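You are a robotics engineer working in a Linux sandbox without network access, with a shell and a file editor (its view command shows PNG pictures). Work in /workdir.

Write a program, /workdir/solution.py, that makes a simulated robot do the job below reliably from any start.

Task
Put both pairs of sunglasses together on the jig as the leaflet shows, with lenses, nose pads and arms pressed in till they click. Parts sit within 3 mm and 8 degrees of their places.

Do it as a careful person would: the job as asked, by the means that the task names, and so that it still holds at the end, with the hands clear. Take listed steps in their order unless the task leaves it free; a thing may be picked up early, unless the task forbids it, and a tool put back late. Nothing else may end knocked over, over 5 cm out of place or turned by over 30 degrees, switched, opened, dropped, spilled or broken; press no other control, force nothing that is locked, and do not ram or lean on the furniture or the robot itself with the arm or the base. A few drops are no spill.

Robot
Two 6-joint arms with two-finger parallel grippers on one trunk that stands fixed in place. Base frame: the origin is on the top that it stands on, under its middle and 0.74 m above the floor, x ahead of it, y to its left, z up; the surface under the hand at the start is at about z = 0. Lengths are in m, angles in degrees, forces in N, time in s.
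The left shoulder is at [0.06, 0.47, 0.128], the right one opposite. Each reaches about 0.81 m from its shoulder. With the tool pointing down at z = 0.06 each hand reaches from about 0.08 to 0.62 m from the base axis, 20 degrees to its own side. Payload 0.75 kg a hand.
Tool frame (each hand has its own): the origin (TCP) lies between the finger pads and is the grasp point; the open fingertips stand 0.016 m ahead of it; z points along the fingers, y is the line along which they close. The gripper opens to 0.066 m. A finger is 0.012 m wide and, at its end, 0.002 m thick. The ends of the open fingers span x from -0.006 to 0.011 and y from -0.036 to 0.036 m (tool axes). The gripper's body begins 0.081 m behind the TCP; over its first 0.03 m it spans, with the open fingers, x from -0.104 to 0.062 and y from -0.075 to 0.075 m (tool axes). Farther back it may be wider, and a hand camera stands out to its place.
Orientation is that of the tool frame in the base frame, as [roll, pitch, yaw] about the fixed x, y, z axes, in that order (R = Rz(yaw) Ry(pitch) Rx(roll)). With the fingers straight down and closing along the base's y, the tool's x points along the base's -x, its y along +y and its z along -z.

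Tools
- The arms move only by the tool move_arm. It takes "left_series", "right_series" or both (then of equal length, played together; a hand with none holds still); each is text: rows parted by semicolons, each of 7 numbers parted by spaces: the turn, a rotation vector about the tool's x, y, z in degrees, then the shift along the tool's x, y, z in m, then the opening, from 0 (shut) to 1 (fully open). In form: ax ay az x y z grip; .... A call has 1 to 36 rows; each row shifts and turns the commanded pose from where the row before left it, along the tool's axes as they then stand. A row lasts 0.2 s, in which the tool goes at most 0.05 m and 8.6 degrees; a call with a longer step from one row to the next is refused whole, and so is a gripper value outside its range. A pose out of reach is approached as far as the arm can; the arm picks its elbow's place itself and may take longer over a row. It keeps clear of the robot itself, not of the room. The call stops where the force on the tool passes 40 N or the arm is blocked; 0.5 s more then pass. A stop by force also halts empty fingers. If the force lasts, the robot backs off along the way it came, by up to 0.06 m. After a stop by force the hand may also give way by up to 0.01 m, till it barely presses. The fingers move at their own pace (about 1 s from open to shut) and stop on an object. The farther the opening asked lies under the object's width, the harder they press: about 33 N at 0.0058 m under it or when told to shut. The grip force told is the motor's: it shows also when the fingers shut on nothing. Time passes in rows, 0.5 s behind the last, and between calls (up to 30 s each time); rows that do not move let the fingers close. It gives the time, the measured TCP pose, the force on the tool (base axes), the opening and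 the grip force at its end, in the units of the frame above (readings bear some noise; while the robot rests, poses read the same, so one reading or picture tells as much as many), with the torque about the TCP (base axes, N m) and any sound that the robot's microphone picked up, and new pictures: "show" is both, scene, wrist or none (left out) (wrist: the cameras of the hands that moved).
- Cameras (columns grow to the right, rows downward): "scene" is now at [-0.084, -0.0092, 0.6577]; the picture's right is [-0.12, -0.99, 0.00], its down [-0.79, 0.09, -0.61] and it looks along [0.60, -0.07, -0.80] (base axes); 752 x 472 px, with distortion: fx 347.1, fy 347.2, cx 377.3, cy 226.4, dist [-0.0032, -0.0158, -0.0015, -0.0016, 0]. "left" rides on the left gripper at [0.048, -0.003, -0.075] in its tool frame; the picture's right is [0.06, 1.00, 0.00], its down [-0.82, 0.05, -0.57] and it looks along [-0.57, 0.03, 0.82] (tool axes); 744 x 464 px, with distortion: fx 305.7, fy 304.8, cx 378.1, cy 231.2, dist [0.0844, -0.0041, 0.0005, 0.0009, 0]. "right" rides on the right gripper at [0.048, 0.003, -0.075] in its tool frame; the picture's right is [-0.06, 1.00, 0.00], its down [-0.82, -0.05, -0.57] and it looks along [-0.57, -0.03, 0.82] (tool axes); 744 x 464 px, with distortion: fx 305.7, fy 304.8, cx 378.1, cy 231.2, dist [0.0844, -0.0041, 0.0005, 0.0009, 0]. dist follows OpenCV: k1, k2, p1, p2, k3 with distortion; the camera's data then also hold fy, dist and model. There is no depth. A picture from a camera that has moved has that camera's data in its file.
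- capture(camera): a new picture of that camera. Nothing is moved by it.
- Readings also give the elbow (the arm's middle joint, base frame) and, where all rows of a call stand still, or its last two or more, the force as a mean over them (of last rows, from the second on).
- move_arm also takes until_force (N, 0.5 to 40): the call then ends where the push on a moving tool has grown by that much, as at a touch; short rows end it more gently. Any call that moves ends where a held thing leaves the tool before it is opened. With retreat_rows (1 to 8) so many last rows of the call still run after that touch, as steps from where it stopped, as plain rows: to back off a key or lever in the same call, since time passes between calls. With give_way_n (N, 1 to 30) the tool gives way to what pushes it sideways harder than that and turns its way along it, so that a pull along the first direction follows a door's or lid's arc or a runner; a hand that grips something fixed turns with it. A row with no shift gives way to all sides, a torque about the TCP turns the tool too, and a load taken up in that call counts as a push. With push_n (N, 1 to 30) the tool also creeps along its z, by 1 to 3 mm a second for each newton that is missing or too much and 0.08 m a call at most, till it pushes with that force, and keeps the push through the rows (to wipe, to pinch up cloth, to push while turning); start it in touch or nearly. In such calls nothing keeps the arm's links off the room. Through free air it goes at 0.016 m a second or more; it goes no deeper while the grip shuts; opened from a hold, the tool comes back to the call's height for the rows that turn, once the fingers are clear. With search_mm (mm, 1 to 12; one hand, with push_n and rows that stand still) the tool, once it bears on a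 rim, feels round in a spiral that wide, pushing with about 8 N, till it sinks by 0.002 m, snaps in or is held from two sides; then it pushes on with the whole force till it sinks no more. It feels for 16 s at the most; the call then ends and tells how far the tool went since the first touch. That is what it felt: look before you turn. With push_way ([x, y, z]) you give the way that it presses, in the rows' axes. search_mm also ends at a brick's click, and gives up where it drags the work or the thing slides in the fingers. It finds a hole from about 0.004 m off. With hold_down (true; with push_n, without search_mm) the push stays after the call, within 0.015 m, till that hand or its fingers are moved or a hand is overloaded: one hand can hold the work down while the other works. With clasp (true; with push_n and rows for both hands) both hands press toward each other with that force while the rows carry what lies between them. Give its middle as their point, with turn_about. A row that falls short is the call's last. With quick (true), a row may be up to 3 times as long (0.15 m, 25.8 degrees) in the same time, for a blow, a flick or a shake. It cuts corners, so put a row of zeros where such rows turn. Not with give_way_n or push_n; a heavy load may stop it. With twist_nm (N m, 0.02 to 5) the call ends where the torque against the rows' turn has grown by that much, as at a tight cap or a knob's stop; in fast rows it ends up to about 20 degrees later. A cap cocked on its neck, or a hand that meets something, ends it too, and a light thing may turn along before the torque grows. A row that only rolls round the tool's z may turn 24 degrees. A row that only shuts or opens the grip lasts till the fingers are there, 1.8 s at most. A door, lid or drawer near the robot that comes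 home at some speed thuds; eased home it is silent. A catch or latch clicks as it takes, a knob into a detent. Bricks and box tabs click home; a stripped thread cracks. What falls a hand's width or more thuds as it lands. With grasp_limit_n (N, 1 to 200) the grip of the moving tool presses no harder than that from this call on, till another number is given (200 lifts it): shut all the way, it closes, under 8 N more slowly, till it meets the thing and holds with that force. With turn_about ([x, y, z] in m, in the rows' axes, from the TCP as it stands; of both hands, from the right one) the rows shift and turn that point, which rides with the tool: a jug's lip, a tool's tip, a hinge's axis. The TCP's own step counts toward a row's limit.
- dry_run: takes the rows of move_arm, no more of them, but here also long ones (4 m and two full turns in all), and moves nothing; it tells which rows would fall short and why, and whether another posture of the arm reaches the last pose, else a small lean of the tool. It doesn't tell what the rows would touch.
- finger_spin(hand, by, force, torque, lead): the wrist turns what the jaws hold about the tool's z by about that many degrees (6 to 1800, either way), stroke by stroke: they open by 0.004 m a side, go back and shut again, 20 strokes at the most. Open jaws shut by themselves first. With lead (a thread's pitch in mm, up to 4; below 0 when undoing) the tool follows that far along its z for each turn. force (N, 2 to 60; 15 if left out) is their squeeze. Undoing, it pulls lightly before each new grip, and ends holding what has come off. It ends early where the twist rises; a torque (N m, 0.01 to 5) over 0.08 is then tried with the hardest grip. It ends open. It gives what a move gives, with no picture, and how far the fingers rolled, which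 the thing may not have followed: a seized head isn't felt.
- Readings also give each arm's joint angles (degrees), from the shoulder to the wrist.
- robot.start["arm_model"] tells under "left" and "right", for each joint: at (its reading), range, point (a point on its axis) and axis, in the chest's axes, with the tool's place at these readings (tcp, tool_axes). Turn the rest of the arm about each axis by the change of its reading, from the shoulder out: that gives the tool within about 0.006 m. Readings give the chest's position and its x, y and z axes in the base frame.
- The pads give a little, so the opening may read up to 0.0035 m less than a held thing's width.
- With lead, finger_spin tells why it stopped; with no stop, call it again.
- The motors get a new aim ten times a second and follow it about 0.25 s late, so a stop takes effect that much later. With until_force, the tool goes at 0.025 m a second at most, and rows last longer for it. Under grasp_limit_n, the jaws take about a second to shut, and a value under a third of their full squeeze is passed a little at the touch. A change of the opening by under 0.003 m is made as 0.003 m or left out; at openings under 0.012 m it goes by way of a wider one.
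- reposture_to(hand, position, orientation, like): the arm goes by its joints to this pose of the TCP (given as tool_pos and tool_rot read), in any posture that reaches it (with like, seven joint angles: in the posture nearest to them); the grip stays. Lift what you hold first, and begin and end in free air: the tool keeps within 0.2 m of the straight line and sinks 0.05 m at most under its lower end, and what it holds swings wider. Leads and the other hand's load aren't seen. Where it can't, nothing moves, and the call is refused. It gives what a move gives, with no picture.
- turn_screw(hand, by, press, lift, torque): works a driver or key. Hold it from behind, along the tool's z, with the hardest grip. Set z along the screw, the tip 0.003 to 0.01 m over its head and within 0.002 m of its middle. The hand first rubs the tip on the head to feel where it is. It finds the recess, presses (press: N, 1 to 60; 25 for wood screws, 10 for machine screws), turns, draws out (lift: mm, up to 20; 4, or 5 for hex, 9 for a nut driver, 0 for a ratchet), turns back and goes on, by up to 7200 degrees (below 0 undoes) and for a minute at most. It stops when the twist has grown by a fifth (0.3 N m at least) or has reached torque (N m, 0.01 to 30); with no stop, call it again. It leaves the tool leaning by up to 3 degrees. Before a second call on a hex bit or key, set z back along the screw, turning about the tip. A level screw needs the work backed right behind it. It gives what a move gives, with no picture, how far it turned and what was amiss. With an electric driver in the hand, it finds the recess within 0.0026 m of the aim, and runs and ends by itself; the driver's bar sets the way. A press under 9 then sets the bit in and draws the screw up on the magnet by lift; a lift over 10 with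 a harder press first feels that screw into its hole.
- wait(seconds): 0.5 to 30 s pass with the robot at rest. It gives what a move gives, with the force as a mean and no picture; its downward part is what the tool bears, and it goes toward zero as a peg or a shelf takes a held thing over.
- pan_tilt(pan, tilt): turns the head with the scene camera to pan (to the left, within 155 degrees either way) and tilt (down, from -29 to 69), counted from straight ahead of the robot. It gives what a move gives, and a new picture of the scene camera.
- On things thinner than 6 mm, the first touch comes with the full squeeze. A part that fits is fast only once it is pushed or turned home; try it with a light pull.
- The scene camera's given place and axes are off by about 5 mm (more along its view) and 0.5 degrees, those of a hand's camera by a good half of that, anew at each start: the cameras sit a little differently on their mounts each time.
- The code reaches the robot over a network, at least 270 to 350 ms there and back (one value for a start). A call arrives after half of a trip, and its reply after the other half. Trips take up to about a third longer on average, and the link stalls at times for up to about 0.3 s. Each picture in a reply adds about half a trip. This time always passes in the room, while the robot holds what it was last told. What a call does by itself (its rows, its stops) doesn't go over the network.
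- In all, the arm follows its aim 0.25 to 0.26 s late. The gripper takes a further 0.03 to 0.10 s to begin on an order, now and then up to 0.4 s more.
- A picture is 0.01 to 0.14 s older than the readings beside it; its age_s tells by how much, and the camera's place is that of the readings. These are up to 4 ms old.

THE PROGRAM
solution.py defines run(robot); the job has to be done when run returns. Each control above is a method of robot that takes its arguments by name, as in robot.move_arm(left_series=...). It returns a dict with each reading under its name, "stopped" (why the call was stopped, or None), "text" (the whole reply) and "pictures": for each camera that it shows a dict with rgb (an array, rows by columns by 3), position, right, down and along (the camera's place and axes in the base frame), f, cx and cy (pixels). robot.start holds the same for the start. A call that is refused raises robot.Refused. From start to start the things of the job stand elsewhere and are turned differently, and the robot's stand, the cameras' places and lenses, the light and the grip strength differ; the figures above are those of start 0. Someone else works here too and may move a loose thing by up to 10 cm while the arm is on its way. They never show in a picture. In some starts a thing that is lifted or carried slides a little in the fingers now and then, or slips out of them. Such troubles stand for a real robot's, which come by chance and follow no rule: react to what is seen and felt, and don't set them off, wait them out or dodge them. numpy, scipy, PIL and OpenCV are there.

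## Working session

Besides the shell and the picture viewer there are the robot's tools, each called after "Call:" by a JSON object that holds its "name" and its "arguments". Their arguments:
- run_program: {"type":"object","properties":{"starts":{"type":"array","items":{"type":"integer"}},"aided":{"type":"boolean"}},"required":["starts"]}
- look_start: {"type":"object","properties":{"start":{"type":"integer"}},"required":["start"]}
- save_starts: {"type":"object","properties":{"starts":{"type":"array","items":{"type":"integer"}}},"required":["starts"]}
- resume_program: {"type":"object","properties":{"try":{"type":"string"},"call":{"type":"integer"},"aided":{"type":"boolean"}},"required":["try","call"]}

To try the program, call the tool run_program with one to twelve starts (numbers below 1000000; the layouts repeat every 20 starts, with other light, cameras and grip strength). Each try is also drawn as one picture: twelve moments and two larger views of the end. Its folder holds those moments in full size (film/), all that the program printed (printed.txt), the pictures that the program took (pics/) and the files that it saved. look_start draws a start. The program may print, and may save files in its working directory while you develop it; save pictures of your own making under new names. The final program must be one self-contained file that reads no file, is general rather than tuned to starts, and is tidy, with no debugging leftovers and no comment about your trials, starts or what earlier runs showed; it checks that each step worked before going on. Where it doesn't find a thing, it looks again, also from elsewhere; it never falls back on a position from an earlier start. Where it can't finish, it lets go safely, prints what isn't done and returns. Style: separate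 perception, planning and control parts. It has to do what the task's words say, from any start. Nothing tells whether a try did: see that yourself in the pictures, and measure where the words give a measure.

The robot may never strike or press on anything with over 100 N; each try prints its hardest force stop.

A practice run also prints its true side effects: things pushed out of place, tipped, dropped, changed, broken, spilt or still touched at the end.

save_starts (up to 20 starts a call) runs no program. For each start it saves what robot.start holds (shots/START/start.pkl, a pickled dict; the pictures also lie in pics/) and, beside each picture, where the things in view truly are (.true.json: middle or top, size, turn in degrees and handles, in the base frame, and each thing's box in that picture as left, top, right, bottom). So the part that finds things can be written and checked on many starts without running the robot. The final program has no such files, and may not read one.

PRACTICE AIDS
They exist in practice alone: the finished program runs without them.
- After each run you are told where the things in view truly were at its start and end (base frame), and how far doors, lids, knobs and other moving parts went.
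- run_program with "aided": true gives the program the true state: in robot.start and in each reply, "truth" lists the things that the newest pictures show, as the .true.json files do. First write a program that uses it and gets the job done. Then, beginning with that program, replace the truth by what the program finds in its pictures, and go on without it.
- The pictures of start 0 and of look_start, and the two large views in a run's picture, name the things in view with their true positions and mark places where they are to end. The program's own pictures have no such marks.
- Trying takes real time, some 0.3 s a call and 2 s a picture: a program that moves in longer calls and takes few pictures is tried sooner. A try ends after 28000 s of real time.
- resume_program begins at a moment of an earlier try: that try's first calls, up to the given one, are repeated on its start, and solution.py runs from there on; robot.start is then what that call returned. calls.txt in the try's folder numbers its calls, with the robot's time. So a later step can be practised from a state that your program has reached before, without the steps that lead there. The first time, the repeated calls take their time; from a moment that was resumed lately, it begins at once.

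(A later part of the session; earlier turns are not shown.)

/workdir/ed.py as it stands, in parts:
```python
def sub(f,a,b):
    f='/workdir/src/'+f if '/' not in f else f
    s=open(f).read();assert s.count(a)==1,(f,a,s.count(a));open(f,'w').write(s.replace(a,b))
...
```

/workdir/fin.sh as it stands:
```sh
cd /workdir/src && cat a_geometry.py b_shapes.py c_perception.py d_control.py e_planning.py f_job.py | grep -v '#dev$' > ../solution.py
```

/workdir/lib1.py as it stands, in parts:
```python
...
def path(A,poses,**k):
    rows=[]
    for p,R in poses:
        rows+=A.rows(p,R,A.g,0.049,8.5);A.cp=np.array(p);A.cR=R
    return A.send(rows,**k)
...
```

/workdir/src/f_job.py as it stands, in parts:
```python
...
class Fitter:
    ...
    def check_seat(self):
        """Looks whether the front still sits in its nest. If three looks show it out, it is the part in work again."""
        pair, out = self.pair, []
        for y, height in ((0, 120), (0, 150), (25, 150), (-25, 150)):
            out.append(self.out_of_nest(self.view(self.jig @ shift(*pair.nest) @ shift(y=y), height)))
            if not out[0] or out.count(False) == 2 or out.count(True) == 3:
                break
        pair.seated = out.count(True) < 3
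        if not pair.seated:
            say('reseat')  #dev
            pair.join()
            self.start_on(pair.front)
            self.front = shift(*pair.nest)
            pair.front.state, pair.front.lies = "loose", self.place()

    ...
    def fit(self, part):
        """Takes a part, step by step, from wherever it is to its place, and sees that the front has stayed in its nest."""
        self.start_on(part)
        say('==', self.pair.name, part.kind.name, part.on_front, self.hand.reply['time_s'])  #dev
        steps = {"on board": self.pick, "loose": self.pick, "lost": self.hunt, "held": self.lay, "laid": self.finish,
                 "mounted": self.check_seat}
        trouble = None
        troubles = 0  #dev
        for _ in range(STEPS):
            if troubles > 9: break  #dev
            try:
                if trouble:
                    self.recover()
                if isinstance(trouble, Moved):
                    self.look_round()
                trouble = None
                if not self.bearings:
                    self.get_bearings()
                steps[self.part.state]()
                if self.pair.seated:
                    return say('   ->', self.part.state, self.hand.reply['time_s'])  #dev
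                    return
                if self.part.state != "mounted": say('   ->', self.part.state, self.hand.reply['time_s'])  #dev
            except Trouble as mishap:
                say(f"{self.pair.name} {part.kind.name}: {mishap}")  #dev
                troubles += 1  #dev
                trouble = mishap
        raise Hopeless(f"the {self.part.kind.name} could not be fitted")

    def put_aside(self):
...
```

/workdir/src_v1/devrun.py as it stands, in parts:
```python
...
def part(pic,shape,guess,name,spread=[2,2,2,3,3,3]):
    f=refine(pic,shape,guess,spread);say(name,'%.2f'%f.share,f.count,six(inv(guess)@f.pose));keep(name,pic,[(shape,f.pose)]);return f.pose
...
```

View /workdir/runs/060_start291/film.png

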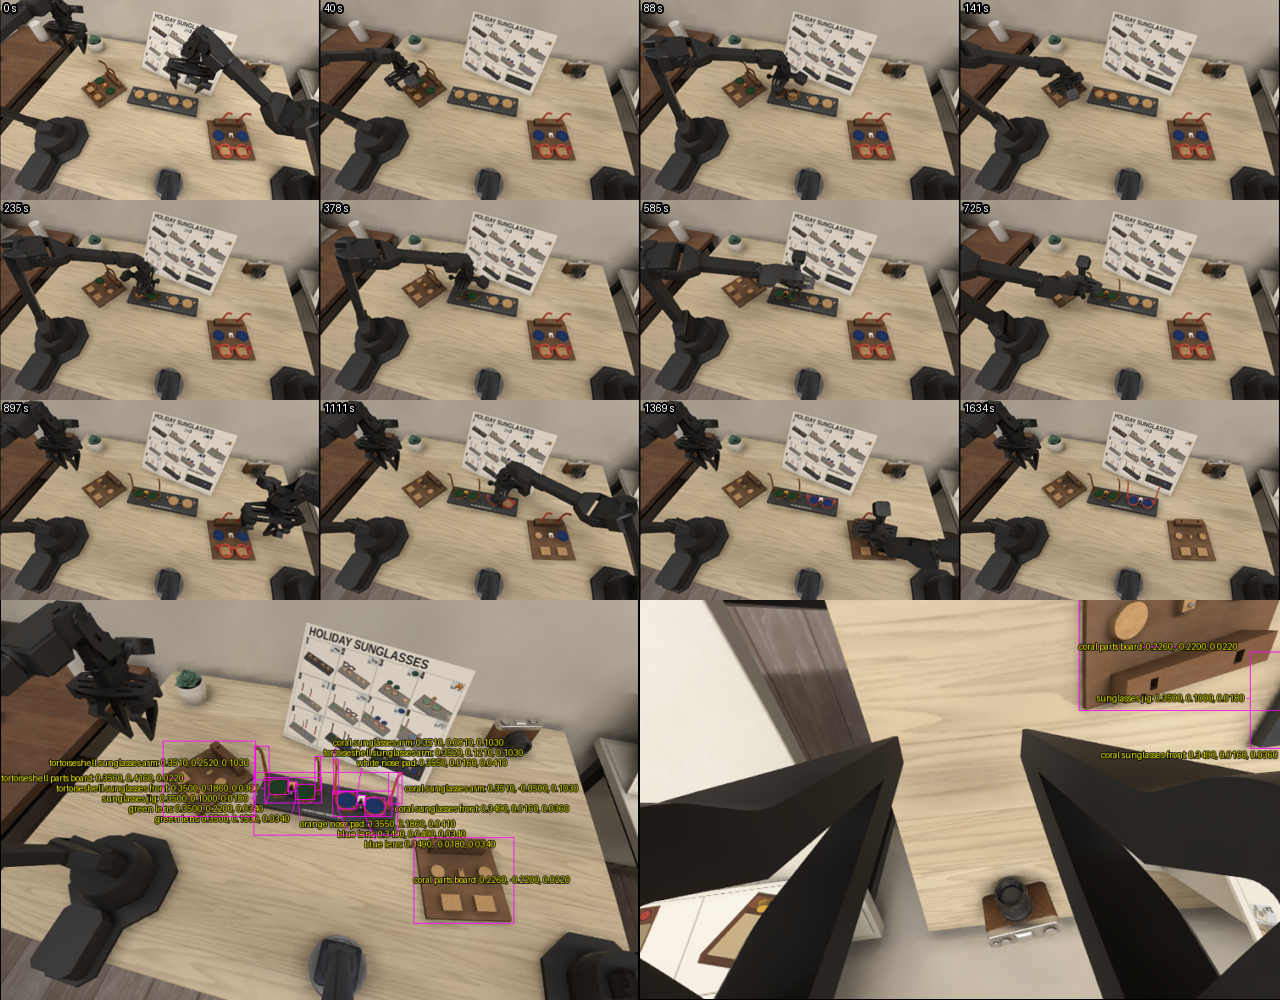

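```bash
cd /workdir; python - <<'EOF'
import glob,re,collections,os
C=collections.Counter();n=0
for d in sorted(glob.glob('runs/0[45]*')):
    b=int(os.path.basename(d)[:3])
    if b<44 or not os.path.exists(d+'/dev.txt'): continue
    T=open(d+'/dev.txt').read()
    if T.count('\n== ')<10 and b not in (52,53,54,56,57,58,59): continue
    n+=1
    ok='Both pairs' in open(d+'/printed.txt').read()
    ev=[]
    for m in re.finditer(r'^(tortoiseshell|coral) (front|lens|nose pad|arm): (.*)$',T,re.M):
        msg=re.sub(r'stopped in row \d+ \(\w+ hand\): ','',m[3])[:38]
        C[m[2],msg]+=1;ev.append(m[2]+':'+msg[:22])
    if 'reseat' in T: ev.append('reseat')
    if ev or not ok: print(os.path.basename(d),ok,ev[:5])
print(n)
for k,v in C.most_common(): print(v,k)
EOF
```

```text
044_start102 False ['arm:the jig is not where i', 'arm:the jig is not where i', 'arm:the jig is not where i', 'arm:the jig is not where i', 'arm:the jig is not where i']
044_start104 False ['arm:there is no way to a p', 'arm:there is no way to a p', 'arm:there is no way to a p', 'arm:there is no way to a p']
044_start114 False ['lens:there is no way to a p', 'lens:the lens is not where ', 'lens:the force on the tool ', 'lens:the force on the tool ', 'lens:the force on the tool ']
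045_start108 True ['lens:the force on the tool ', 'arm:the jig is not where i']
045_start109 False ['arm:the arm gives way', 'arm:the jig is not where i', 'arm:the jig is not where i', 'arm:the jig is not where i', 'arm:the jig is not where i']
047_start113 True ['lens:the held thing left th']
047_start114 True ['lens:the board is not where']
047_start119 True ['nose pad:the nose pad has swung', 'nose pad:the nose pad has swung']
048_start100 True ['nose pad:the nose pad has swung', 'nose pad:the nose pad has swung']
048_start128 False ['arm:the jig is not where i', 'arm:the jig is not where i', 'arm:the jig is not where i', 'arm:the jig is not where i', 'arm:the jig is not where i']
048_start134 True ['lens:the lens has swung in ']
048_start139 False ['lens:the held thing left th', 'lens:the hand does not come', 'lens:the fingers missed the', 'lens:the fingers missed the', 'lens:the fingers missed the']
049_start124 True ['lens:the lens has swung in ', 'lens:the held thing left th']
049_start126 True ['arm:a pose is out of reach']
049_start139 False ['lens:the held thing left th', 'lens:the held thing left th']
050_start124 False ['arm:the jig is not where i', 'arm:the jig is not where i', 'arm:the jig is not where i', 'arm:the jig is not where i', 'arm:the jig is not where i']
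050_start139 False ['lens:the lens is not where ', 'lens:the fingers missed the', 'lens:the fingers missed the', 'lens:the fingers missed the', 'lens:the fingers missed the']
050_start141 False ['lens:the lens gives way', 'lens:the lens is not where ', 'nose pad:the nose pad is not wh', 'nose pad:the nose pad is not wh', 'nose pad:the nose pad is not wh']
050_start146 False ['lens:the fingers missed the', 'lens:the fingers missed the', 'lens:there is no way to a p', 'lens:there is no way to a p', 'lens:there is no way to a p']
050_start148 False ['lens:the lens is not where ', 'lens:there is no way to a p', 'lens:the jig is not where i', 'lens:the fingers missed the', 'lens:the fingers missed the']
050_start152 False ['lens:the fingers missed the', 'lens:the fingers missed the', 'lens:the lens is not where ', 'lens:the fingers missed the', 'lens:the fingers missed the']
051_start141 False ['lens:the lens has swung in ', 'arm:the front is not where', 'arm:the front is not where', 'arm:the front is not where', 'arm:the front is not where']
051_start146 False ['lens:the lens has swung in ', 'arm:the front is not where', 'arm:the front is not where', 'reseat']
051_start148 True ['lens:the lens has swung in ', 'nose pad:the front is not at it', 'reseat']
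051_start152 False ['arm:the front is not where', 'arm:the front is not where', 'arm:the front is not where', 'arm:the front is not where', 'front:the jig is not where i']
051_start155 False ['arm:the arm is not where i', 'arm:the front is not where', 'arm:the front is not where', 'arm:the front is not where', 'arm:the front is not where']
052_start202 True ['front:the held thing left th']
052_start209 True ['reseat']
053_start211 True ['arm:the arm has strayed fr', 'reseat']
053_start212 True ['front:the held thing left th', 'front:the front is not where', 'front:the front is not where', 'front:the held thing left th']
053_start214 False ['arm:the front is not where', 'arm:there is no way to a p', 'arm:the front is not where', 'arm:there is no way to a p', 'arm:the front is not where']
054_start222 False ['lens:the held thing left th', 'nose pad:the force on the tool ']
054_start228 False ['arm:the jig is not where i', 'arm:there is no way to a p', 'arm:there is no way to a p', 'arm:the jig is not where i', 'arm:there is no way to a p']
055_start200 False ['arm:the jig is not where i', 'arm:the jig is not where i', 'arm:the jig is not where i', 'arm:the jig is not where i', 'arm:the jig is not where i']
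055_start201 True ['arm:the arm gives way']
055_start204 False ['arm:the force on the tool ', 'arm:the arm has swung in t', 'arm:the jig is not where i', 'arm:the jig is not where i', 'arm:the jig is not where i']
055_start205 True ['reseat']
055_start206 False ['arm:the jig is not where i', 'arm:the jig is not where i', 'arm:the jig is not where i', 'arm:the jig is not where i', 'arm:the jig is not where i']
055_start208 False ['arm:there is no way to a p', 'arm:there is no way to a p', 'arm:there is no way to a p', 'arm:there is no way to a p', 'arm:there is no way to a p']
055_start209 False ['arm:the front is not where', 'front:the jig is not where i', 'front:the jig is not where i', 'front:the jig is not where i', 'front:the jig is not where i']
055_start211 False ['arm:the front is not where', 'lens:the jig is not where i', 'lens:there is no way to a p', 'lens:there is no way to a p', 'lens:there is no way to a p']
056_start232 True ['arm:the jig is not where i']
056_start234 True ['arm:there is no way to a p']
056_start241 True ['front:the held thing left th']
057_start244 True ['front:there is no way to a p', 'reseat']
057_start250 True ['front:the held thing left th']
057_start254 True ['front:the held thing left th']
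059_start244 True ['lens:the held thing left th']
059_start272 True ['front:the held thing left th', 'arm:a pose is out of reach', 'reseat']
120
128 ('arm', 'the jig is not where it was')
27 ('arm', 'there is no way to a pose')
21 ('lens', 'the fingers missed the lens')
21 ('arm', 'the front is not where it was')
19 ('lens', 'there is no way to a pose')
15 ('front', 'the jig is not where it was')
11 ('nose pad', 'the jig is not where it was')
11 ('front', 'the front is not where it was')
10 ('arm', 'the arm gives way')
8 ('lens', 'the held thing left the tool; the comm')
8 ('front', 'the held thing left the tool; the comm')
6 ('lens', 'the lens is not where it was')
5 ('lens', 'the force on the tool passed its limit')
5 ('lens', 'the lens has swung in the fingers')
4 ('nose pad', 'the nose pad has swung in the fingers')
4 ('arm', 'the arm is not where it was')
3 ('arm', 'a pose is out of reach')
3 ('nose pad', 'the nose pad is not where it was')
3 ('nose pad', 'there is no way to a pose')
3 ('front', 'the force on the tool passed its limit')
2 ('front', 'there is no way to a pose')
2 ('lens', 'the jig is not where it was')
2 ('arm', 'the arm has strayed from its place')
1 ('lens', 'the board is not where it was')
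1 ('lens', 'the hand does not come to rest at the ')
1 ('arm', 'the arm is not at its place')
1 ('lens', 'the lens gives way')
1 ('front', 'the front does not come to rest over i')
1 ('nose pad', 'the front is not at its place')
1 ('nose pad', 'the force on the tool passed its limit')
1 ('arm', 'the force on the tool passed its limit')
1 ('arm', 'the arm has swung in the fingers')
```

```bash
cd /workdir; PYTHONPATH=/workdir python - <<'EOF'
from ed import *
sub('f_job.py','''                troubles += 1  #dev
                trouble = mishap
''','''                troubles += 1  #dev
                print(f"The {self.pair.name} {self.part.kind.name} needs another try: {mishap}.")
                trouble = mishap
''')
sub('f_job.py','''            say('reseat')  #dev
''','''            say('reseat')  #dev
            print(f"The {pair.name} front is out of its nest and has to be set back.")
''')
EOF
sh fin.sh; diff final_v1.py solution.py; python mock.py 7 | tail -2; python mock.py 18 | tail -2
```

```text
1730a1731
>             print(f"The {pair.name} front is out of its nest and has to be set back.")
1793a1795
>                 print(f"The {self.pair.name} {self.part.kind.name} needs another try: {mishap}.")
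Both pairs are put together.
calls 441 time 844
Both pairs are put together.
calls 444 time 843
```

Call:
{"name": "run_program", "arguments": {"starts": [292,293,294,295,296,297,298,299,300,301,302,303]}}

```text
start 292: the program ran to its end; ended at 1742 s after 833 calls; force stops 0; side effects: none; picture: runs/061_start292/film.png
truly, at the start (base frame, m): tortoiseshell sunglasses front middle [0.199, 0.218, 0.026], turned -67.0 degrees; coral sunglasses front middle [0.23, -0.448, 0.026], turned -65.0 degrees; green lens middle [0.238, 0.289, 0.023], turned -67.0 degrees; green lens middle [0.277, 0.197, 0.023], turned -67.0 degrees; orange nose pad middle [0.257, 0.243, 0.025], turned -67.0 degrees; tortoiseshell sunglasses arm middle [0.284, 0.292, 0.08], turned -67.0 degrees; tortoiseshell sunglasses arm middle [0.312, 0.228, 0.08], turned -67.0 degrees; blue lens middle [0.266, -0.376, 0.023], turned -65.0 degrees; blue lens middle [0.308, -0.467, 0.023], turned -65.0 degrees; white nose pad middle [0.286, -0.422, 0.025], turned -65.0 degrees; coral sunglasses arm middle [0.312, -0.371, 0.08], turned -65.0 degrees; coral sunglasses arm middle [0.342, -0.435, 0.08], turned -65.0 degrees; sunglasses jig middle [0.25, -0.1, 0.018], turned -90.0 degrees; tortoiseshell parts board middle [0.25, 0.24, 0.022], turned -67.0 degrees; leaflet middle [0.548, -0.035, 0.133], turned -88.0 degrees; succulent middle [0.55, 0.4, 0.053], turned -75.0 degrees
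truly, at the end (base frame, m): tortoiseshell sunglasses front middle [0.25, -0.014, 0.036], turned -90.0 degrees; coral sunglasses front middle [0.25, -0.186, 0.036], turned -90.0 degrees; green lens middle [0.25, 0.02, 0.034], turned 90.0 degrees; green lens middle [0.25, -0.047, 0.034], turned 102.0 degrees; orange nose pad middle [0.256, -0.014, 0.041], turned -89.0 degrees; tortoiseshell sunglasses arm middle [0.251, 0.052, 0.103], turned -92.0 degrees; tortoiseshell sunglasses arm middle [0.252, -0.079, 0.103], turned -90.0 degrees; blue lens middle [0.25, -0.152, 0.034], turned 78.0 degrees; blue lens middle [0.25, -0.219, 0.034], turned 132.0 degrees; white nose pad middle [0.255, -0.186, 0.041], turned -90.0 degrees; coral sunglasses arm middle [0.252, -0.121, 0.103], turned -89.0 degrees; coral sunglasses arm middle [0.251, -0.252, 0.103], turned -89.0 degrees; coral parts board middle [0.278, -0.425, 0.022], turned -64.0 degrees; tortoiseshell parts board middle [0.251, 0.239, 0.022], turned -67.0 degrees; succulent middle [0.55, 0.4, 0.053], turned -75.0 degrees; camera middle [0.56, -0.57, 0.044], turned -75.0 degrees
Both pairs are put together.

start 293: the program ran to its end; ended at 1488 s after 746 calls; force stops 0; side effects: none; picture: runs/061_start293/film.png
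truly, at the start (base frame, m): tortoiseshell sunglasses front middle [0.264, 0.336, 0.026], turned -115.0 degrees; coral sunglasses front middle [0.214, -0.323, 0.026], turned -107.0 degrees; green lens middle [0.342, 0.355, 0.023], turned -115.0 degrees; green lens middle [0.3, 0.264, 0.023], turned -115.0 degrees; orange nose pad middle [0.321, 0.31, 0.025], turned -115.0 degrees; tortoiseshell sunglasses arm middle [0.376, 0.323, 0.08], turned -115.0 degrees; tortoiseshell sunglasses arm middle [0.347, 0.259, 0.08], turned -115.0 degrees; blue lens middle [0.288, -0.293, 0.023], turned -107.0 degrees; blue lens middle [0.26, -0.389, 0.023], turned -107.0 degrees; white nose pad middle [0.274, -0.341, 0.025], turned -107.0 degrees; sunglasses jig middle [0.35, 0.0, 0.018], turned -90.0 degrees; leaflet middle [0.604, 0.047, 0.133], turned -73.0 degrees; tortoiseshell parts board middle [0.314, 0.313, 0.022], turned -115.0 degrees; coral parts board middle [0.267, -0.339, 0.022], turned -107.0 degrees; succulent middle [0.65, 0.5, 0.053], turned -75.0 degrees
truly, at the end (base frame, m): tortoiseshell sunglasses front middle [0.35, 0.086, 0.036], turned -89.0 degrees; coral sunglasses front middle [0.35, -0.086, 0.036], turned -91.0 degrees; green lens middle [0.349, 0.119, 0.034], turned 79.0 degrees; green lens middle [0.351, 0.052, 0.034], turned 104.0 degrees; orange nose pad middle [0.355, 0.086, 0.041], turned -88.0 degrees; tortoiseshell sunglasses arm middle [0.35, 0.151, 0.103], turned -89.0 degrees; tortoiseshell sunglasses arm middle [0.353, 0.02, 0.103], turned -88.0 degrees; blue lens middle [0.351, -0.052, 0.034], turned 77.0 degrees; blue lens middle [0.349, -0.119, 0.034], turned 129.0 degrees; white nose pad middle [0.355, -0.086, 0.041], turned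 -91.0 degrees; coral sunglasses arm middle [0.353, -0.02, 0.103], turned -91.0 degrees; coral sunglasses arm middle [0.35, -0.151, 0.103], turned -90.0 degrees; coral parts board middle [0.267, -0.34, 0.022], turned -107.0 degrees; tortoiseshell parts board middle [0.314, 0.313, 0.022], turned -114.0 degrees; succulent middle [0.65, 0.5, 0.053], turned -75.0 degrees
The tortoiseshell front needs another try: stopped in row 1 (left hand): the held thing left the tool; the commanded pose is now the measured one.
Both pairs are put together.

start 294: the program ran to its end; ended at 1677 s after 836 calls; force stops 0; side effects: none; picture: runs/061_start294/film.png
truly, at the start (base frame, m): tortoiseshell sunglasses front middle [0.22, 0.2, 0.026], turned -87.0 degrees; coral sunglasses front middle [0.205, -0.429, 0.026], turned -98.0 degrees; green lens middle [0.28, 0.254, 0.023], turned -87.0 degrees; green lens middle [0.286, 0.154, 0.023], turned -87.0 degrees; orange nose pad middle [0.282, 0.204, 0.025], turned -87.0 degrees; tortoiseshell sunglasses arm middle [0.325, 0.241, 0.08], turned -87.0 degrees; tortoiseshell sunglasses arm middle [0.329, 0.171, 0.08], turned -87.0 degrees; blue lens middle [0.275, -0.388, 0.023], turned -98.0 degrees; blue lens middle [0.26, -0.487, 0.023], turned -98.0 degrees; white nose pad middle [0.267, -0.438, 0.025], turned -98.0 degrees; coral sunglasses arm middle [0.316, -0.41, 0.08], turned -98.0 degrees; coral sunglasses arm middle [0.306, -0.479, 0.08], turned -98.0 degrees; sunglasses jig middle [0.35, -0.1, 0.018], turned -90.0 degrees; tortoiseshell parts board middle [0.275, 0.203, 0.022], turned -87.0 degrees; leaflet middle [0.569, -0.207, 0.133], turned -92.0 degrees; coral parts board middle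 [0.259, -0.437, 0.022], turned -98.0 degrees
truly, at the end (base frame, m): tortoiseshell sunglasses front middle [0.35, -0.014, 0.036], turned -90.0 degrees; coral sunglasses front middle [0.35, -0.186, 0.036], turned -91.0 degrees; green lens middle [0.35, 0.019, 0.034], turned -133.0 degrees; green lens middle [0.35, -0.048, 0.034], turned 103.0 degrees; orange nose pad middle [0.356, -0.014, 0.041], turned -90.0 degrees; tortoiseshell sunglasses arm middle [0.351, 0.052, 0.103], turned -90.0 degrees; tortoiseshell sunglasses arm middle [0.352, -0.08, 0.103], turned -89.0 degrees; blue lens middle [0.351, -0.152, 0.034], turned 78.0 degrees; blue lens middle [0.35, -0.219, 0.034], turned 131.0 degrees; white nose pad middle [0.356, -0.186, 0.041], turned -91.0 degrees; coral sunglasses arm middle [0.352, -0.121, 0.103], turned -90.0 degrees; coral sunglasses arm middle [0.351, -0.252, 0.103], turned -87.0 degrees; coral parts board middle [0.26, -0.437, 0.022], turned -99.0 degrees; tortoiseshell parts board middle [0.274, 0.204, 0.022], turned -87.0 degrees; leaflet middle [0.569, -0.207, 0.133], turned -92.0 degrees; sunglasses jig middle [0.35, -0.1, 0.018], turned -90.0 degrees
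Both pairs are put together.

start 295: the program ran to its end; ended at 1461 s after 727 calls; force stops 0; side effects: none; picture: runs/061_start295/film.png
truly, at the start (base frame, m): tortoiseshell sunglasses front middle [0.145, 0.253, 0.026], turned -80.0 degrees; coral sunglasses front middle [0.202, -0.369, 0.026], turned -78.0 degrees; green lens middle [0.198, 0.314, 0.023], turned -80.0 degrees; green lens middle [0.216, 0.215, 0.023], turned -80.0 degrees; orange nose pad middle [0.206, 0.264, 0.025], turned -80.0 degrees; tortoiseshell sunglasses arm middle [0.244, 0.307, 0.08], turned -80.0 degrees; tortoiseshell sunglasses arm middle [0.256, 0.238, 0.08], turned -80.0 degrees; blue lens middle [0.252, -0.306, 0.023], turned -78.0 degrees; blue lens middle [0.274, -0.404, 0.023], turned -78.0 degrees; white nose pad middle [0.262, -0.355, 0.025], turned -78.0 degrees; coral sunglasses arm middle [0.299, -0.311, 0.08], turned -78.0 degrees; coral sunglasses arm middle [0.314, -0.38, 0.08], turned -78.0 degrees; tortoiseshell parts board middle [0.199, 0.263, 0.022], turned -80.0 degrees; sunglasses jig middle [0.3, -0.05, 0.018], turned -90.0 degrees; leaflet middle [0.588, 0.009, 0.133], turned -91.0 degrees; succulent middle [0.6, 0.45, 0.053], turned -75.0 degrees
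truly, at the end (base frame, m): tortoiseshell sunglasses front middle [0.3, 0.036, 0.036], turned -89.0 degrees; coral sunglasses front middle [0.299, -0.135, 0.036], turned -90.0 degrees; green lens middle [0.299, 0.069, 0.034], turned 78.0 degrees; green lens middle [0.301, 0.002, 0.034], turned 104.0 degrees; orange nose pad middle [0.305, 0.036, 0.041], turned -89.0 degrees; tortoiseshell sunglasses arm middle [0.3, 0.101, 0.103], turned -89.0 degrees; tortoiseshell sunglasses arm middle [0.303, -0.03, 0.103], turned -89.0 degrees; blue lens middle [0.299, -0.102, 0.034], turned 78.0 degrees; blue lens middle [0.299, -0.169, 0.034], turned 133.0 degrees; white nose pad middle [0.305, -0.135, 0.041], turned -90.0 degrees; coral sunglasses arm middle [0.301, -0.07, 0.103], turned -90.0 degrees; coral sunglasses arm middle [0.301, -0.201, 0.103], turned -90.0 degrees; coral parts board middle [0.253, -0.356, 0.022], turned -77.0 degrees; tortoiseshell parts board middle [0.199, 0.265, 0.022], turned -79.0 degrees; succulent middle [0.6, 0.45, 0.053], turned -75.0 degrees; camera middle [0.61, -0.52, 0.044], turned -75.0 degrees
Both pairs are put together.

start 296: the program ran to its end; ended at 1434 s after 684 calls; force stops 0; side effects: none; picture: runs/061_start296/film.png
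truly, at the start (base frame, m): tortoiseshell sunglasses front middle [0.305, 0.325, 0.026], turned -90.0 degrees; coral sunglasses front middle [0.164, -0.261, 0.026], turned -80.0 degrees; green lens middle [0.368, 0.376, 0.023], turned -90.0 degrees; green lens middle [0.369, 0.276, 0.023], turned -90.0 degrees; orange nose pad middle [0.368, 0.326, 0.025], turned -90.0 degrees; tortoiseshell sunglasses arm middle [0.412, 0.361, 0.08], turned -90.0 degrees; tortoiseshell sunglasses arm middle [0.413, 0.291, 0.08], turned -90.0 degrees; blue lens middle [0.218, -0.202, 0.023], turned -80.0 degrees; blue lens middle [0.235, -0.3, 0.023], turned -80.0 degrees; white nose pad middle [0.226, -0.251, 0.025], turned -80.0 degrees; coral sunglasses arm middle [0.264, -0.209, 0.08], turned -80.0 degrees; coral sunglasses arm middle [0.276, -0.278, 0.08], turned -80.0 degrees; tortoiseshell parts board middle [0.36, 0.326, 0.022], turned -90.0 degrees; camera middle [0.61, -0.42, 0.044], turned -75.0 degrees; succulent middle [0.6, 0.55, 0.053], turned -75.0 degrees; coral parts board middle [0.218, -0.252, 0.022], turned -80.0 degrees
truly, at the end (base frame, m): tortoiseshell sunglasses front middle [0.3, 0.136, 0.036], turned -89.0 degrees; coral sunglasses front middle [0.3, -0.036, 0.036], turned -90.0 degrees; green lens middle [0.299, 0.169, 0.034], turned 79.0 degrees; green lens middle [0.301, 0.102, 0.034], turned 103.0 degrees; orange nose pad middle [0.305, 0.136, 0.041], turned -88.0 degrees; tortoiseshell sunglasses arm middle [0.3, 0.202, 0.103], turned -90.0 degrees; tortoiseshell sunglasses arm middle [0.303, 0.07, 0.103], turned -90.0 degrees; blue lens middle [0.3, -0.003, 0.034], turned 78.0 degrees; blue lens middle [0.3, -0.07, 0.034], turned 133.0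 degrees; white nose pad middle [0.305, -0.036, 0.041], turned -90.0 degrees; coral sunglasses arm middle [0.302, 0.029, 0.103], turned -89.0 degrees; coral sunglasses arm middle [0.301, -0.102, 0.103], turned -88.0 degrees; tortoiseshell parts board middle [0.359, 0.325, 0.022], turned -90.0 degrees; coral parts board middle [0.22, -0.254, 0.022], turned -81.0 degrees; succulent middle [0.6, 0.55, 0.053], turned -75.0 degrees; camera middle [0.61, -0.42, 0.044], turned -75.0 degrees
Both pairs are put together.

start 297: the program ran to its end; ended at 1296 s after 657 calls; force stops 0; side effects: none; picture: runs/061_start297/film.png
truly, at the start (base frame, m): tortoiseshell sunglasses front middle [0.213, 0.308, 0.026], turned -85.0 degrees; coral sunglasses front middle [0.244, -0.286, 0.026], turned -105.0 degrees; green lens middle [0.272, 0.363, 0.023], turned -85.0 degrees; green lens middle [0.28, 0.263, 0.023], turned -85.0 degrees; orange nose pad middle [0.275, 0.313, 0.025], turned -85.0 degrees; tortoiseshell sunglasses arm middle [0.317, 0.352, 0.08], turned -85.0 degrees; tortoiseshell sunglasses arm middle [0.323, 0.282, 0.08], turned -85.0 degrees; blue lens middle [0.318, -0.254, 0.023], turned -105.0 degrees; blue lens middle [0.291, -0.351, 0.023], turned -105.0 degrees; white nose pad middle [0.304, -0.302, 0.025], turned -105.0 degrees; coral sunglasses arm middle [0.356, -0.281, 0.08], turned -105.0 degrees; coral sunglasses arm middle [0.337, -0.348, 0.08], turned -105.0 degrees; sunglasses jig middle [0.3, 0.0, 0.018], turned -90.0 degrees; tortoiseshell parts board middle [0.268, 0.313, 0.022], turned -85.0 degrees; leaflet middle [0.566, -0.073, 0.133], turned -96.0 degrees; coral parts board middle [0.297, -0.3, 0.022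], turned -105.0 degrees
truly, at the end (base frame, m): tortoiseshell sunglasses front middle [0.3, 0.086, 0.036], turned -89.0 degrees; coral sunglasses front middle [0.3, -0.086, 0.036], turned -91.0 degrees; green lens middle [0.3, 0.12, 0.034], turned 79.0 degrees; green lens middle [0.3, 0.053, 0.034], turned 102.0 degrees; orange nose pad middle [0.305, 0.086, 0.041], turned -90.0 degrees; tortoiseshell sunglasses arm middle [0.301, 0.151, 0.103], turned -88.0 degrees; tortoiseshell sunglasses arm middle [0.302, 0.021, 0.103], turned -91.0 degrees; blue lens middle [0.3, -0.052, 0.034], turned 78.0 degrees; blue lens middle [0.3, -0.119, 0.034], turned 133.0 degrees; white nose pad middle [0.305, -0.086, 0.041], turned -90.0 degrees; coral sunglasses arm middle [0.302, -0.021, 0.103], turned -89.0 degrees; coral sunglasses arm middle [0.301, -0.152, 0.103], turned -88.0 degrees; tortoiseshell parts board middle [0.266, 0.314, 0.022], turned -85.0 degrees; coral parts board middle [0.296, -0.3, 0.022], turned -105.0 degrees; succulent middle [0.6, 0.5, 0.053], turned -75.0 degrees; camera middle [0.61, -0.47, 0.044], turned -75.0 degrees
Both pairs are put together.

start 298: the program ran to its end; ended at 1516 s after 724 calls; force stops 0; side effects: none; picture: runs/061_start298/film.png
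truly, at the start (base frame, m): tortoiseshell sunglasses front middle [0.303, 0.24, 0.026], turned -86.0 degrees; coral sunglasses front middle [0.259, -0.413, 0.026], turned -70.0 degrees; green lens middle [0.362, 0.295, 0.023], turned -86.0 degrees; green lens middle [0.369, 0.195, 0.023], turned -86.0 degrees; orange nose pad middle [0.365, 0.245, 0.025], turned -86.0 degrees; tortoiseshell sunglasses arm middle [0.407, 0.283, 0.08], turned -86.0 degrees; tortoiseshell sunglasses arm middle [0.412, 0.213, 0.08], turned -86.0 degrees; blue lens middle [0.301, -0.345, 0.023], turned -70.0 degrees; blue lens middle [0.335, -0.439, 0.023], turned -70.0 degrees; white nose pad middle [0.318, -0.392, 0.025], turned -70.0 degrees; coral sunglasses arm middle [0.348, -0.344, 0.08], turned -70.0 degrees; coral sunglasses arm middle [0.371, -0.41, 0.08], turned -70.0 degrees; sunglasses jig middle [0.35, -0.05, 0.018], turned -90.0 degrees; tortoiseshell parts board middle [0.357, 0.244, 0.022], turned -86.0 degrees; leaflet middle [0.606, -0.028, 0.133], turned -84.0 degrees; coral parts board middle [0.311, -0.395, 0.022], turned -70.0 degrees
truly, at the end (base frame, m): tortoiseshell sunglasses front middle [0.35, 0.036, 0.036], turned -90.0 degrees; coral sunglasses front middle [0.35, -0.135, 0.036], turned -90.0 degrees; green lens middle [0.349, 0.07, 0.034], turned 78.0 degrees; green lens middle [0.35, 0.003, 0.034], turned 102.0 degrees; orange nose pad middle [0.355, 0.036, 0.041], turned -90.0 degrees; tortoiseshell sunglasses arm middle [0.351, 0.101, 0.103], turned -89.0 degrees; tortoiseshell sunglasses arm middle [0.351, -0.029, 0.103], turned -90.0 degrees; blue lens middle [0.35, -0.101, 0.034], turned 77.0 degrees; blue lens middle [0.349, -0.168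, 0.034], turned 132.0 degrees; white nose pad middle [0.355, -0.135, 0.041], turned -90.0 degrees; coral sunglasses arm middle [0.351, -0.07, 0.103], turned -89.0 degrees; coral sunglasses arm middle [0.351, -0.201, 0.103], turned -89.0 degrees; coral parts board middle [0.309, -0.396, 0.022], turned -70.0 degrees; tortoiseshell parts board middle [0.356, 0.243, 0.022], turned -86.0 degrees; succulent middle [0.65, 0.45, 0.053], turned -75.0 degrees
Both pairs are put together.

start 299: the program ran to its end; ended at 1481 s after 714 calls; force stops 0; side effects: none; picture: runs/061_start299/film.png
truly, at the start (base frame, m): tortoiseshell sunglasses front middle [0.225, 0.271, 0.026], turned -62.0 degrees; coral sunglasses front middle [0.277, -0.401, 0.026], turned -65.0 degrees; green lens middle [0.257, 0.345, 0.023], turned -62.0 degrees; green lens middle [0.304, 0.257, 0.023], turned -62.0 degrees; orange nose pad middle [0.28, 0.301, 0.025], turned -62.0 degrees; tortoiseshell sunglasses arm middle [0.303, 0.353, 0.08], turned -62.0 degrees; tortoiseshell sunglasses arm middle [0.336, 0.291, 0.08], turned -62.0 degrees; blue lens middle [0.313, -0.329, 0.023], turned -65.0 degrees; blue lens middle [0.355, -0.419, 0.023], turned -65.0 degrees; white nose pad middle [0.333, -0.374, 0.025], turned -65.0 degrees; coral sunglasses arm middle [0.359, -0.323, 0.08], turned -65.0 degrees; sunglasses jig middle [0.3, -0.05, 0.018], turned -90.0 degrees; tortoiseshell parts board middle [0.273, 0.297, 0.022], turned -62.0 degrees; leaflet middle [0.569, 0.038, 0.133], turned -97.0 degrees; succulent middle [0.6, 0.45, 0.053], turned -75.0 degrees; coral parts board middle [0.327, -0.377, 0.022], turned -65.0 degrees
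truly, at the end (base frame, m): tortoiseshell sunglasses front middle [0.3, 0.035, 0.036], turned -92.0 degrees; coral sunglasses front middle [0.3, -0.136, 0.036], turned -91.0 degrees; green lens middle [0.301, 0.068, 0.034], turned 84.0 degrees; green lens middle [0.299, 0.001, 0.034], turned 101.0 degrees; orange nose pad middle [0.305, 0.035, 0.041], turned -91.0 degrees; tortoiseshell sunglasses arm middle [0.303, 0.1, 0.103], turned -90.0 degrees; tortoiseshell sunglasses arm middle [0.3, -0.031, 0.103], turned -92.0 degrees; blue lens middle [0.3, -0.102, 0.034], turned 76.0 degrees; blue lens middle [0.299, -0.169, 0.034], turned 133.0 degrees; white nose pad middle [0.305, -0.136, 0.041], turned -90.0 degrees; coral sunglasses arm middle [0.302, -0.071, 0.103], turned -88.0 degrees; coral sunglasses arm middle [0.301, -0.202, 0.103], turned -87.0 degrees; coral parts board middle [0.328, -0.376, 0.022], turned -64.0 degrees; tortoiseshell parts board middle [0.271, 0.297, 0.022], turned -61.0 degrees; succulent middle [0.6, 0.45, 0.053], turned -75.0 degrees; camera middle [0.61, -0.52, 0.044], turned -75.0 degrees
Both pairs are put together.

start 300: the program ran to its end; ended at 1478 s after 721 calls; force stops 0; side effects: none; picture: runs/061_start300/film.png
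truly, at the start (base frame, m): tortoiseshell sunglasses front middle [0.232, 0.282, 0.026], turned -88.0 degrees; coral sunglasses front middle [0.239, -0.307, 0.026], turned -98.0 degrees; green lens middle [0.293, 0.334, 0.023], turned -88.0 degrees; green lens middle [0.297, 0.234, 0.023], turned -88.0 degrees; orange nose pad middle [0.294, 0.284, 0.025], turned -88.0 degrees; tortoiseshell sunglasses arm middle [0.338, 0.32, 0.08], turned -88.0 degrees; tortoiseshell sunglasses arm middle [0.34, 0.25, 0.08], turned -88.0 degrees; blue lens middle [0.308, -0.266, 0.023], turned -98.0 degrees; blue lens middle [0.294, -0.365, 0.023], turned -98.0 degrees; white nose pad middle [0.301, -0.316, 0.025], turned -98.0 degrees; coral sunglasses arm middle [0.35, -0.288, 0.08], turned -98.0 degrees; coral sunglasses arm middle [0.34, -0.357, 0.08], turned -98.0 degrees; sunglasses jig middle [0.35, 0.0, 0.018], turned -90.0 degrees; tortoiseshell parts board middle [0.287, 0.284, 0.022], turned -88.0 degrees; leaflet middle [0.556, -0.084, 0.133], turned -85.0 degrees; coral parts board middle [0.293, -0.315, 0.022], turned -98.0 degrees
truly, at the end (base frame, m): tortoiseshell sunglasses front middle [0.349, 0.085, 0.036], turned -90.0 degrees; coral sunglasses front middle [0.35, -0.085, 0.036], turned -89.0 degrees; green lens middle [0.35, 0.119, 0.034], turned 77.0 degrees; green lens middle [0.349, 0.052, 0.034], turned 100.0 degrees; orange nose pad middle [0.355, 0.085, 0.041], turned -89.0 degrees; tortoiseshell sunglasses arm middle [0.351, 0.151, 0.103], turned -91.0 degrees; tortoiseshell sunglasses arm middle [0.351, 0.02, 0.103], turned -90.0 degrees; blue lens middle [0.35, -0.051, 0.034], turned 79.0 degrees; blue lens middle [0.351, -0.118, 0.034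], turned 133.0 degrees; white nose pad middle [0.356, -0.085, 0.041], turned -89.0 degrees; coral sunglasses arm middle [0.351, -0.019, 0.103], turned -89.0 degrees; coral sunglasses arm middle [0.353, -0.15, 0.103], turned -89.0 degrees; coral parts board middle [0.291, -0.318, 0.022], turned -100.0 degrees; tortoiseshell parts board middle [0.286, 0.285, 0.022], turned -87.0 degrees; succulent middle [0.65, 0.5, 0.053], turned -75.0 degrees
Both pairs are put together.

start 301: the program ran to its end; ended at 1379 s after 658 calls; force stops 0; side effects: none; picture: runs/061_start301/film.png
truly, at the start (base frame, m): tortoiseshell sunglasses front middle [0.191, 0.323, 0.026], turned -90.0 degrees; coral sunglasses front middle [0.206, -0.249, 0.026], turned -102.0 degrees; green lens middle [0.253, 0.374, 0.023], turned -90.0 degrees; green lens middle [0.254, 0.274, 0.023], turned -90.0 degrees; orange nose pad middle [0.253, 0.324, 0.025], turned -90.0 degrees; tortoiseshell sunglasses arm middle [0.298, 0.359, 0.08], turned -90.0 degrees; tortoiseshell sunglasses arm middle [0.298, 0.289, 0.08], turned -90.0 degrees; blue lens middle [0.278, -0.213, 0.023], turned -102.0 degrees; blue lens middle [0.257, -0.311, 0.023], turned -102.0 degrees; white nose pad middle [0.267, -0.262, 0.025], turned -102.0 degrees; coral sunglasses arm middle [0.318, -0.237, 0.08], turned -102.0 degrees; coral sunglasses arm middle [0.303, -0.306, 0.08], turned -102.0 degrees; tortoiseshell parts board middle [0.246, 0.324, 0.022], turned -90.0 degrees; coral parts board middle [0.26, -0.26, 0.022], turned -102.0 degrees; camera middle [0.66, -0.42, 0.044], turned -75.0 degrees; succulent middle [0.65, 0.55, 0.053], turned -75.0 degrees
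truly, at the end (base frame, m): tortoiseshell sunglasses front middle [0.35, 0.136, 0.036], turned -89.0 degrees; coral sunglasses front middle [0.35, -0.036, 0.036], turned -91.0 degrees; green lens middle [0.349, 0.169, 0.034], turned 79.0 degrees; green lens middle [0.351, 0.102, 0.034], turned 103.0 degrees; orange nose pad middle [0.355, 0.136, 0.041], turned -89.0 degrees; tortoiseshell sunglasses arm middle [0.35, 0.202, 0.103], turned -91.0 degrees; tortoiseshell sunglasses arm middle [0.353, 0.07, 0.103], turned -90.0 degrees; blue lens middle [0.35, -0.002, 0.034], turned 77.0 degrees; blue lens middle [0.349, -0.069, 0.034], turned 132.0 degrees; white nose pad middle [0.355, -0.036, 0.041], turned -91.0 degrees; coral sunglasses arm middle [0.352, 0.029, 0.103], turned -90.0 degrees; coral sunglasses arm middle [0.351, -0.102, 0.103], turned -88.0 degrees; tortoiseshell parts board middle [0.244, 0.325, 0.022], turned -89.0 degrees; coral parts board middle [0.258, -0.263, 0.022], turned -103.0 degrees
Both pairs are put together.

start 302: the program ran to its end; ended at 1399 s after 684 calls; force stops 0; side effects: none; picture: runs/061_start302/film.png
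truly, at the start (base frame, m): tortoiseshell sunglasses front middle [0.277, 0.3, 0.026], turned -93.0 degrees; coral sunglasses front middle [0.244, -0.307, 0.026], turned -97.0 degrees; green lens middle [0.343, 0.346, 0.023], turned -93.0 degrees; green lens middle [0.337, 0.246, 0.023], turned -93.0 degrees; orange nose pad middle [0.339, 0.296, 0.025], turned -93.0 degrees; tortoiseshell sunglasses arm middle [0.386, 0.328, 0.08], turned -93.0 degrees; tortoiseshell sunglasses arm middle [0.382, 0.258, 0.08], turned -93.0 degrees; blue lens middle [0.313, -0.266, 0.023], turned -97.0 degrees; blue lens middle [0.3, -0.365, 0.023], turned -97.0 degrees; white nose pad middle [0.306, -0.315, 0.025], turned -97.0 degrees; coral sunglasses arm middle [0.355, -0.286, 0.08], turned -97.0 degrees; coral sunglasses arm middle [0.346, -0.356, 0.08], turned -97.0 degrees; sunglasses jig middle [0.35, 0.0, 0.018], turned -90.0 degrees; tortoiseshell parts board middle [0.332, 0.297, 0.022], turned -93.0 degrees; leaflet middle [0.559, 0.036, 0.133], turned -90.0 degrees; succulent middle [0.65, 0.5, 0.053], turned -75.0 degrees
truly, at the end (base frame, m): tortoiseshell sunglasses front middle [0.351, 0.085, 0.036], turned -91.0 degrees; coral sunglasses front middle [0.35, -0.085, 0.036], turned -90.0 degrees; green lens middle [0.351, 0.119, 0.034], turned 78.0 degrees; green lens middle [0.35, 0.052, 0.034], turned 102.0 degrees; orange nose pad middle [0.356, 0.085, 0.041], turned -91.0 degrees; tortoiseshell sunglasses arm middle [0.353, 0.151, 0.103], turned -90.0 degrees; tortoiseshell sunglasses arm middle [0.351, 0.02, 0.103], turned -91.0 degrees; blue lens middle [0.35, -0.052, 0.034], turned 79.0 degrees; blue lens middle [0.35, -0.119, 0.034], turned 132.0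 degrees; white nose pad middle [0.355, -0.085, 0.041], turned -90.0 degrees; coral sunglasses arm middle [0.351, -0.02, 0.103], turned -89.0 degrees; coral sunglasses arm middle [0.351, -0.151, 0.103], turned -88.0 degrees; coral parts board middle [0.297, -0.314, 0.022], turned -97.0 degrees; tortoiseshell parts board middle [0.332, 0.297, 0.022], turned -93.0 degrees; succulent middle [0.65, 0.5, 0.053], turned -75.0 degrees
Both pairs are put together.

start 303: the program ran to its end; ended at 1431 s after 701 calls; force stops 0; side effects: none; picture: runs/061_start303/film.png
truly, at the start (base frame, m): tortoiseshell sunglasses front middle [0.264, 0.32, 0.026], turned -66.0 degrees; coral sunglasses front middle [0.194, -0.351, 0.026], turned -60.0 degrees; green lens middle [0.301, 0.392, 0.023], turned -66.0 degrees; green lens middle [0.342, 0.301, 0.023], turned -66.0 degrees; orange nose pad middle [0.321, 0.346, 0.025], turned -66.0 degrees; tortoiseshell sunglasses arm middle [0.347, 0.396, 0.08], turned -66.0 degrees; tortoiseshell sunglasses arm middle [0.376, 0.332, 0.08], turned -66.0 degrees; blue lens middle [0.224, -0.276, 0.023], turned -60.0 degrees; blue lens middle [0.274, -0.363, 0.023], turned -60.0 degrees; white nose pad middle [0.248, -0.32, 0.025], turned -60.0 degrees; coral sunglasses arm middle [0.27, -0.267, 0.08], turned -60.0 degrees; coral sunglasses arm middle [0.304, -0.328, 0.08], turned -60.0 degrees; sunglasses jig middle [0.35, 0.0, 0.018], turned -90.0 degrees; tortoiseshell parts board middle [0.314, 0.343, 0.022], turned -66.0 degrees; leaflet middle [0.571, -0.027, 0.133], turned -98.0 degrees; coral parts board middle [0.242, -0.324, 0.022], turned -60.0 degrees
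truly, at the end (base frame, m): tortoiseshell sunglasses front middle [0.35, 0.085, 0.036], turned -89.0 degrees; coral sunglasses front middle [0.35, -0.084, 0.036], turned -91.0 degrees; green lens middle [0.349, 0.119, 0.034], turned 80.0 degrees; green lens middle [0.351, 0.052, 0.034], turned 104.0 degrees; orange nose pad middle [0.356, 0.085, 0.041], turned -89.0 degrees; tortoiseshell sunglasses arm middle [0.35, 0.151, 0.103], turned -88.0 degrees; tortoiseshell sunglasses arm middle [0.353, 0.02, 0.103], turned -89.0 degrees; blue lens middle [0.351, -0.051, 0.034], turned 77.0 degrees; blue lens middle [0.35, -0.118, 0.034], turned 132.0 degrees; white nose pad middle [0.356, -0.084, 0.041], turned -92.0 degrees; coral sunglasses arm middle [0.353, -0.019, 0.103], turned -90.0 degrees; coral sunglasses arm middle [0.351, -0.15, 0.103], turned -90.0 degrees; coral parts board middle [0.237, -0.326, 0.022], turned -59.0 degrees; tortoiseshell parts board middle [0.314, 0.343, 0.022], turned -66.0 degrees; succulent middle [0.65, 0.5, 0.053], turned -75.0 degrees
Both pairs are put together.
```

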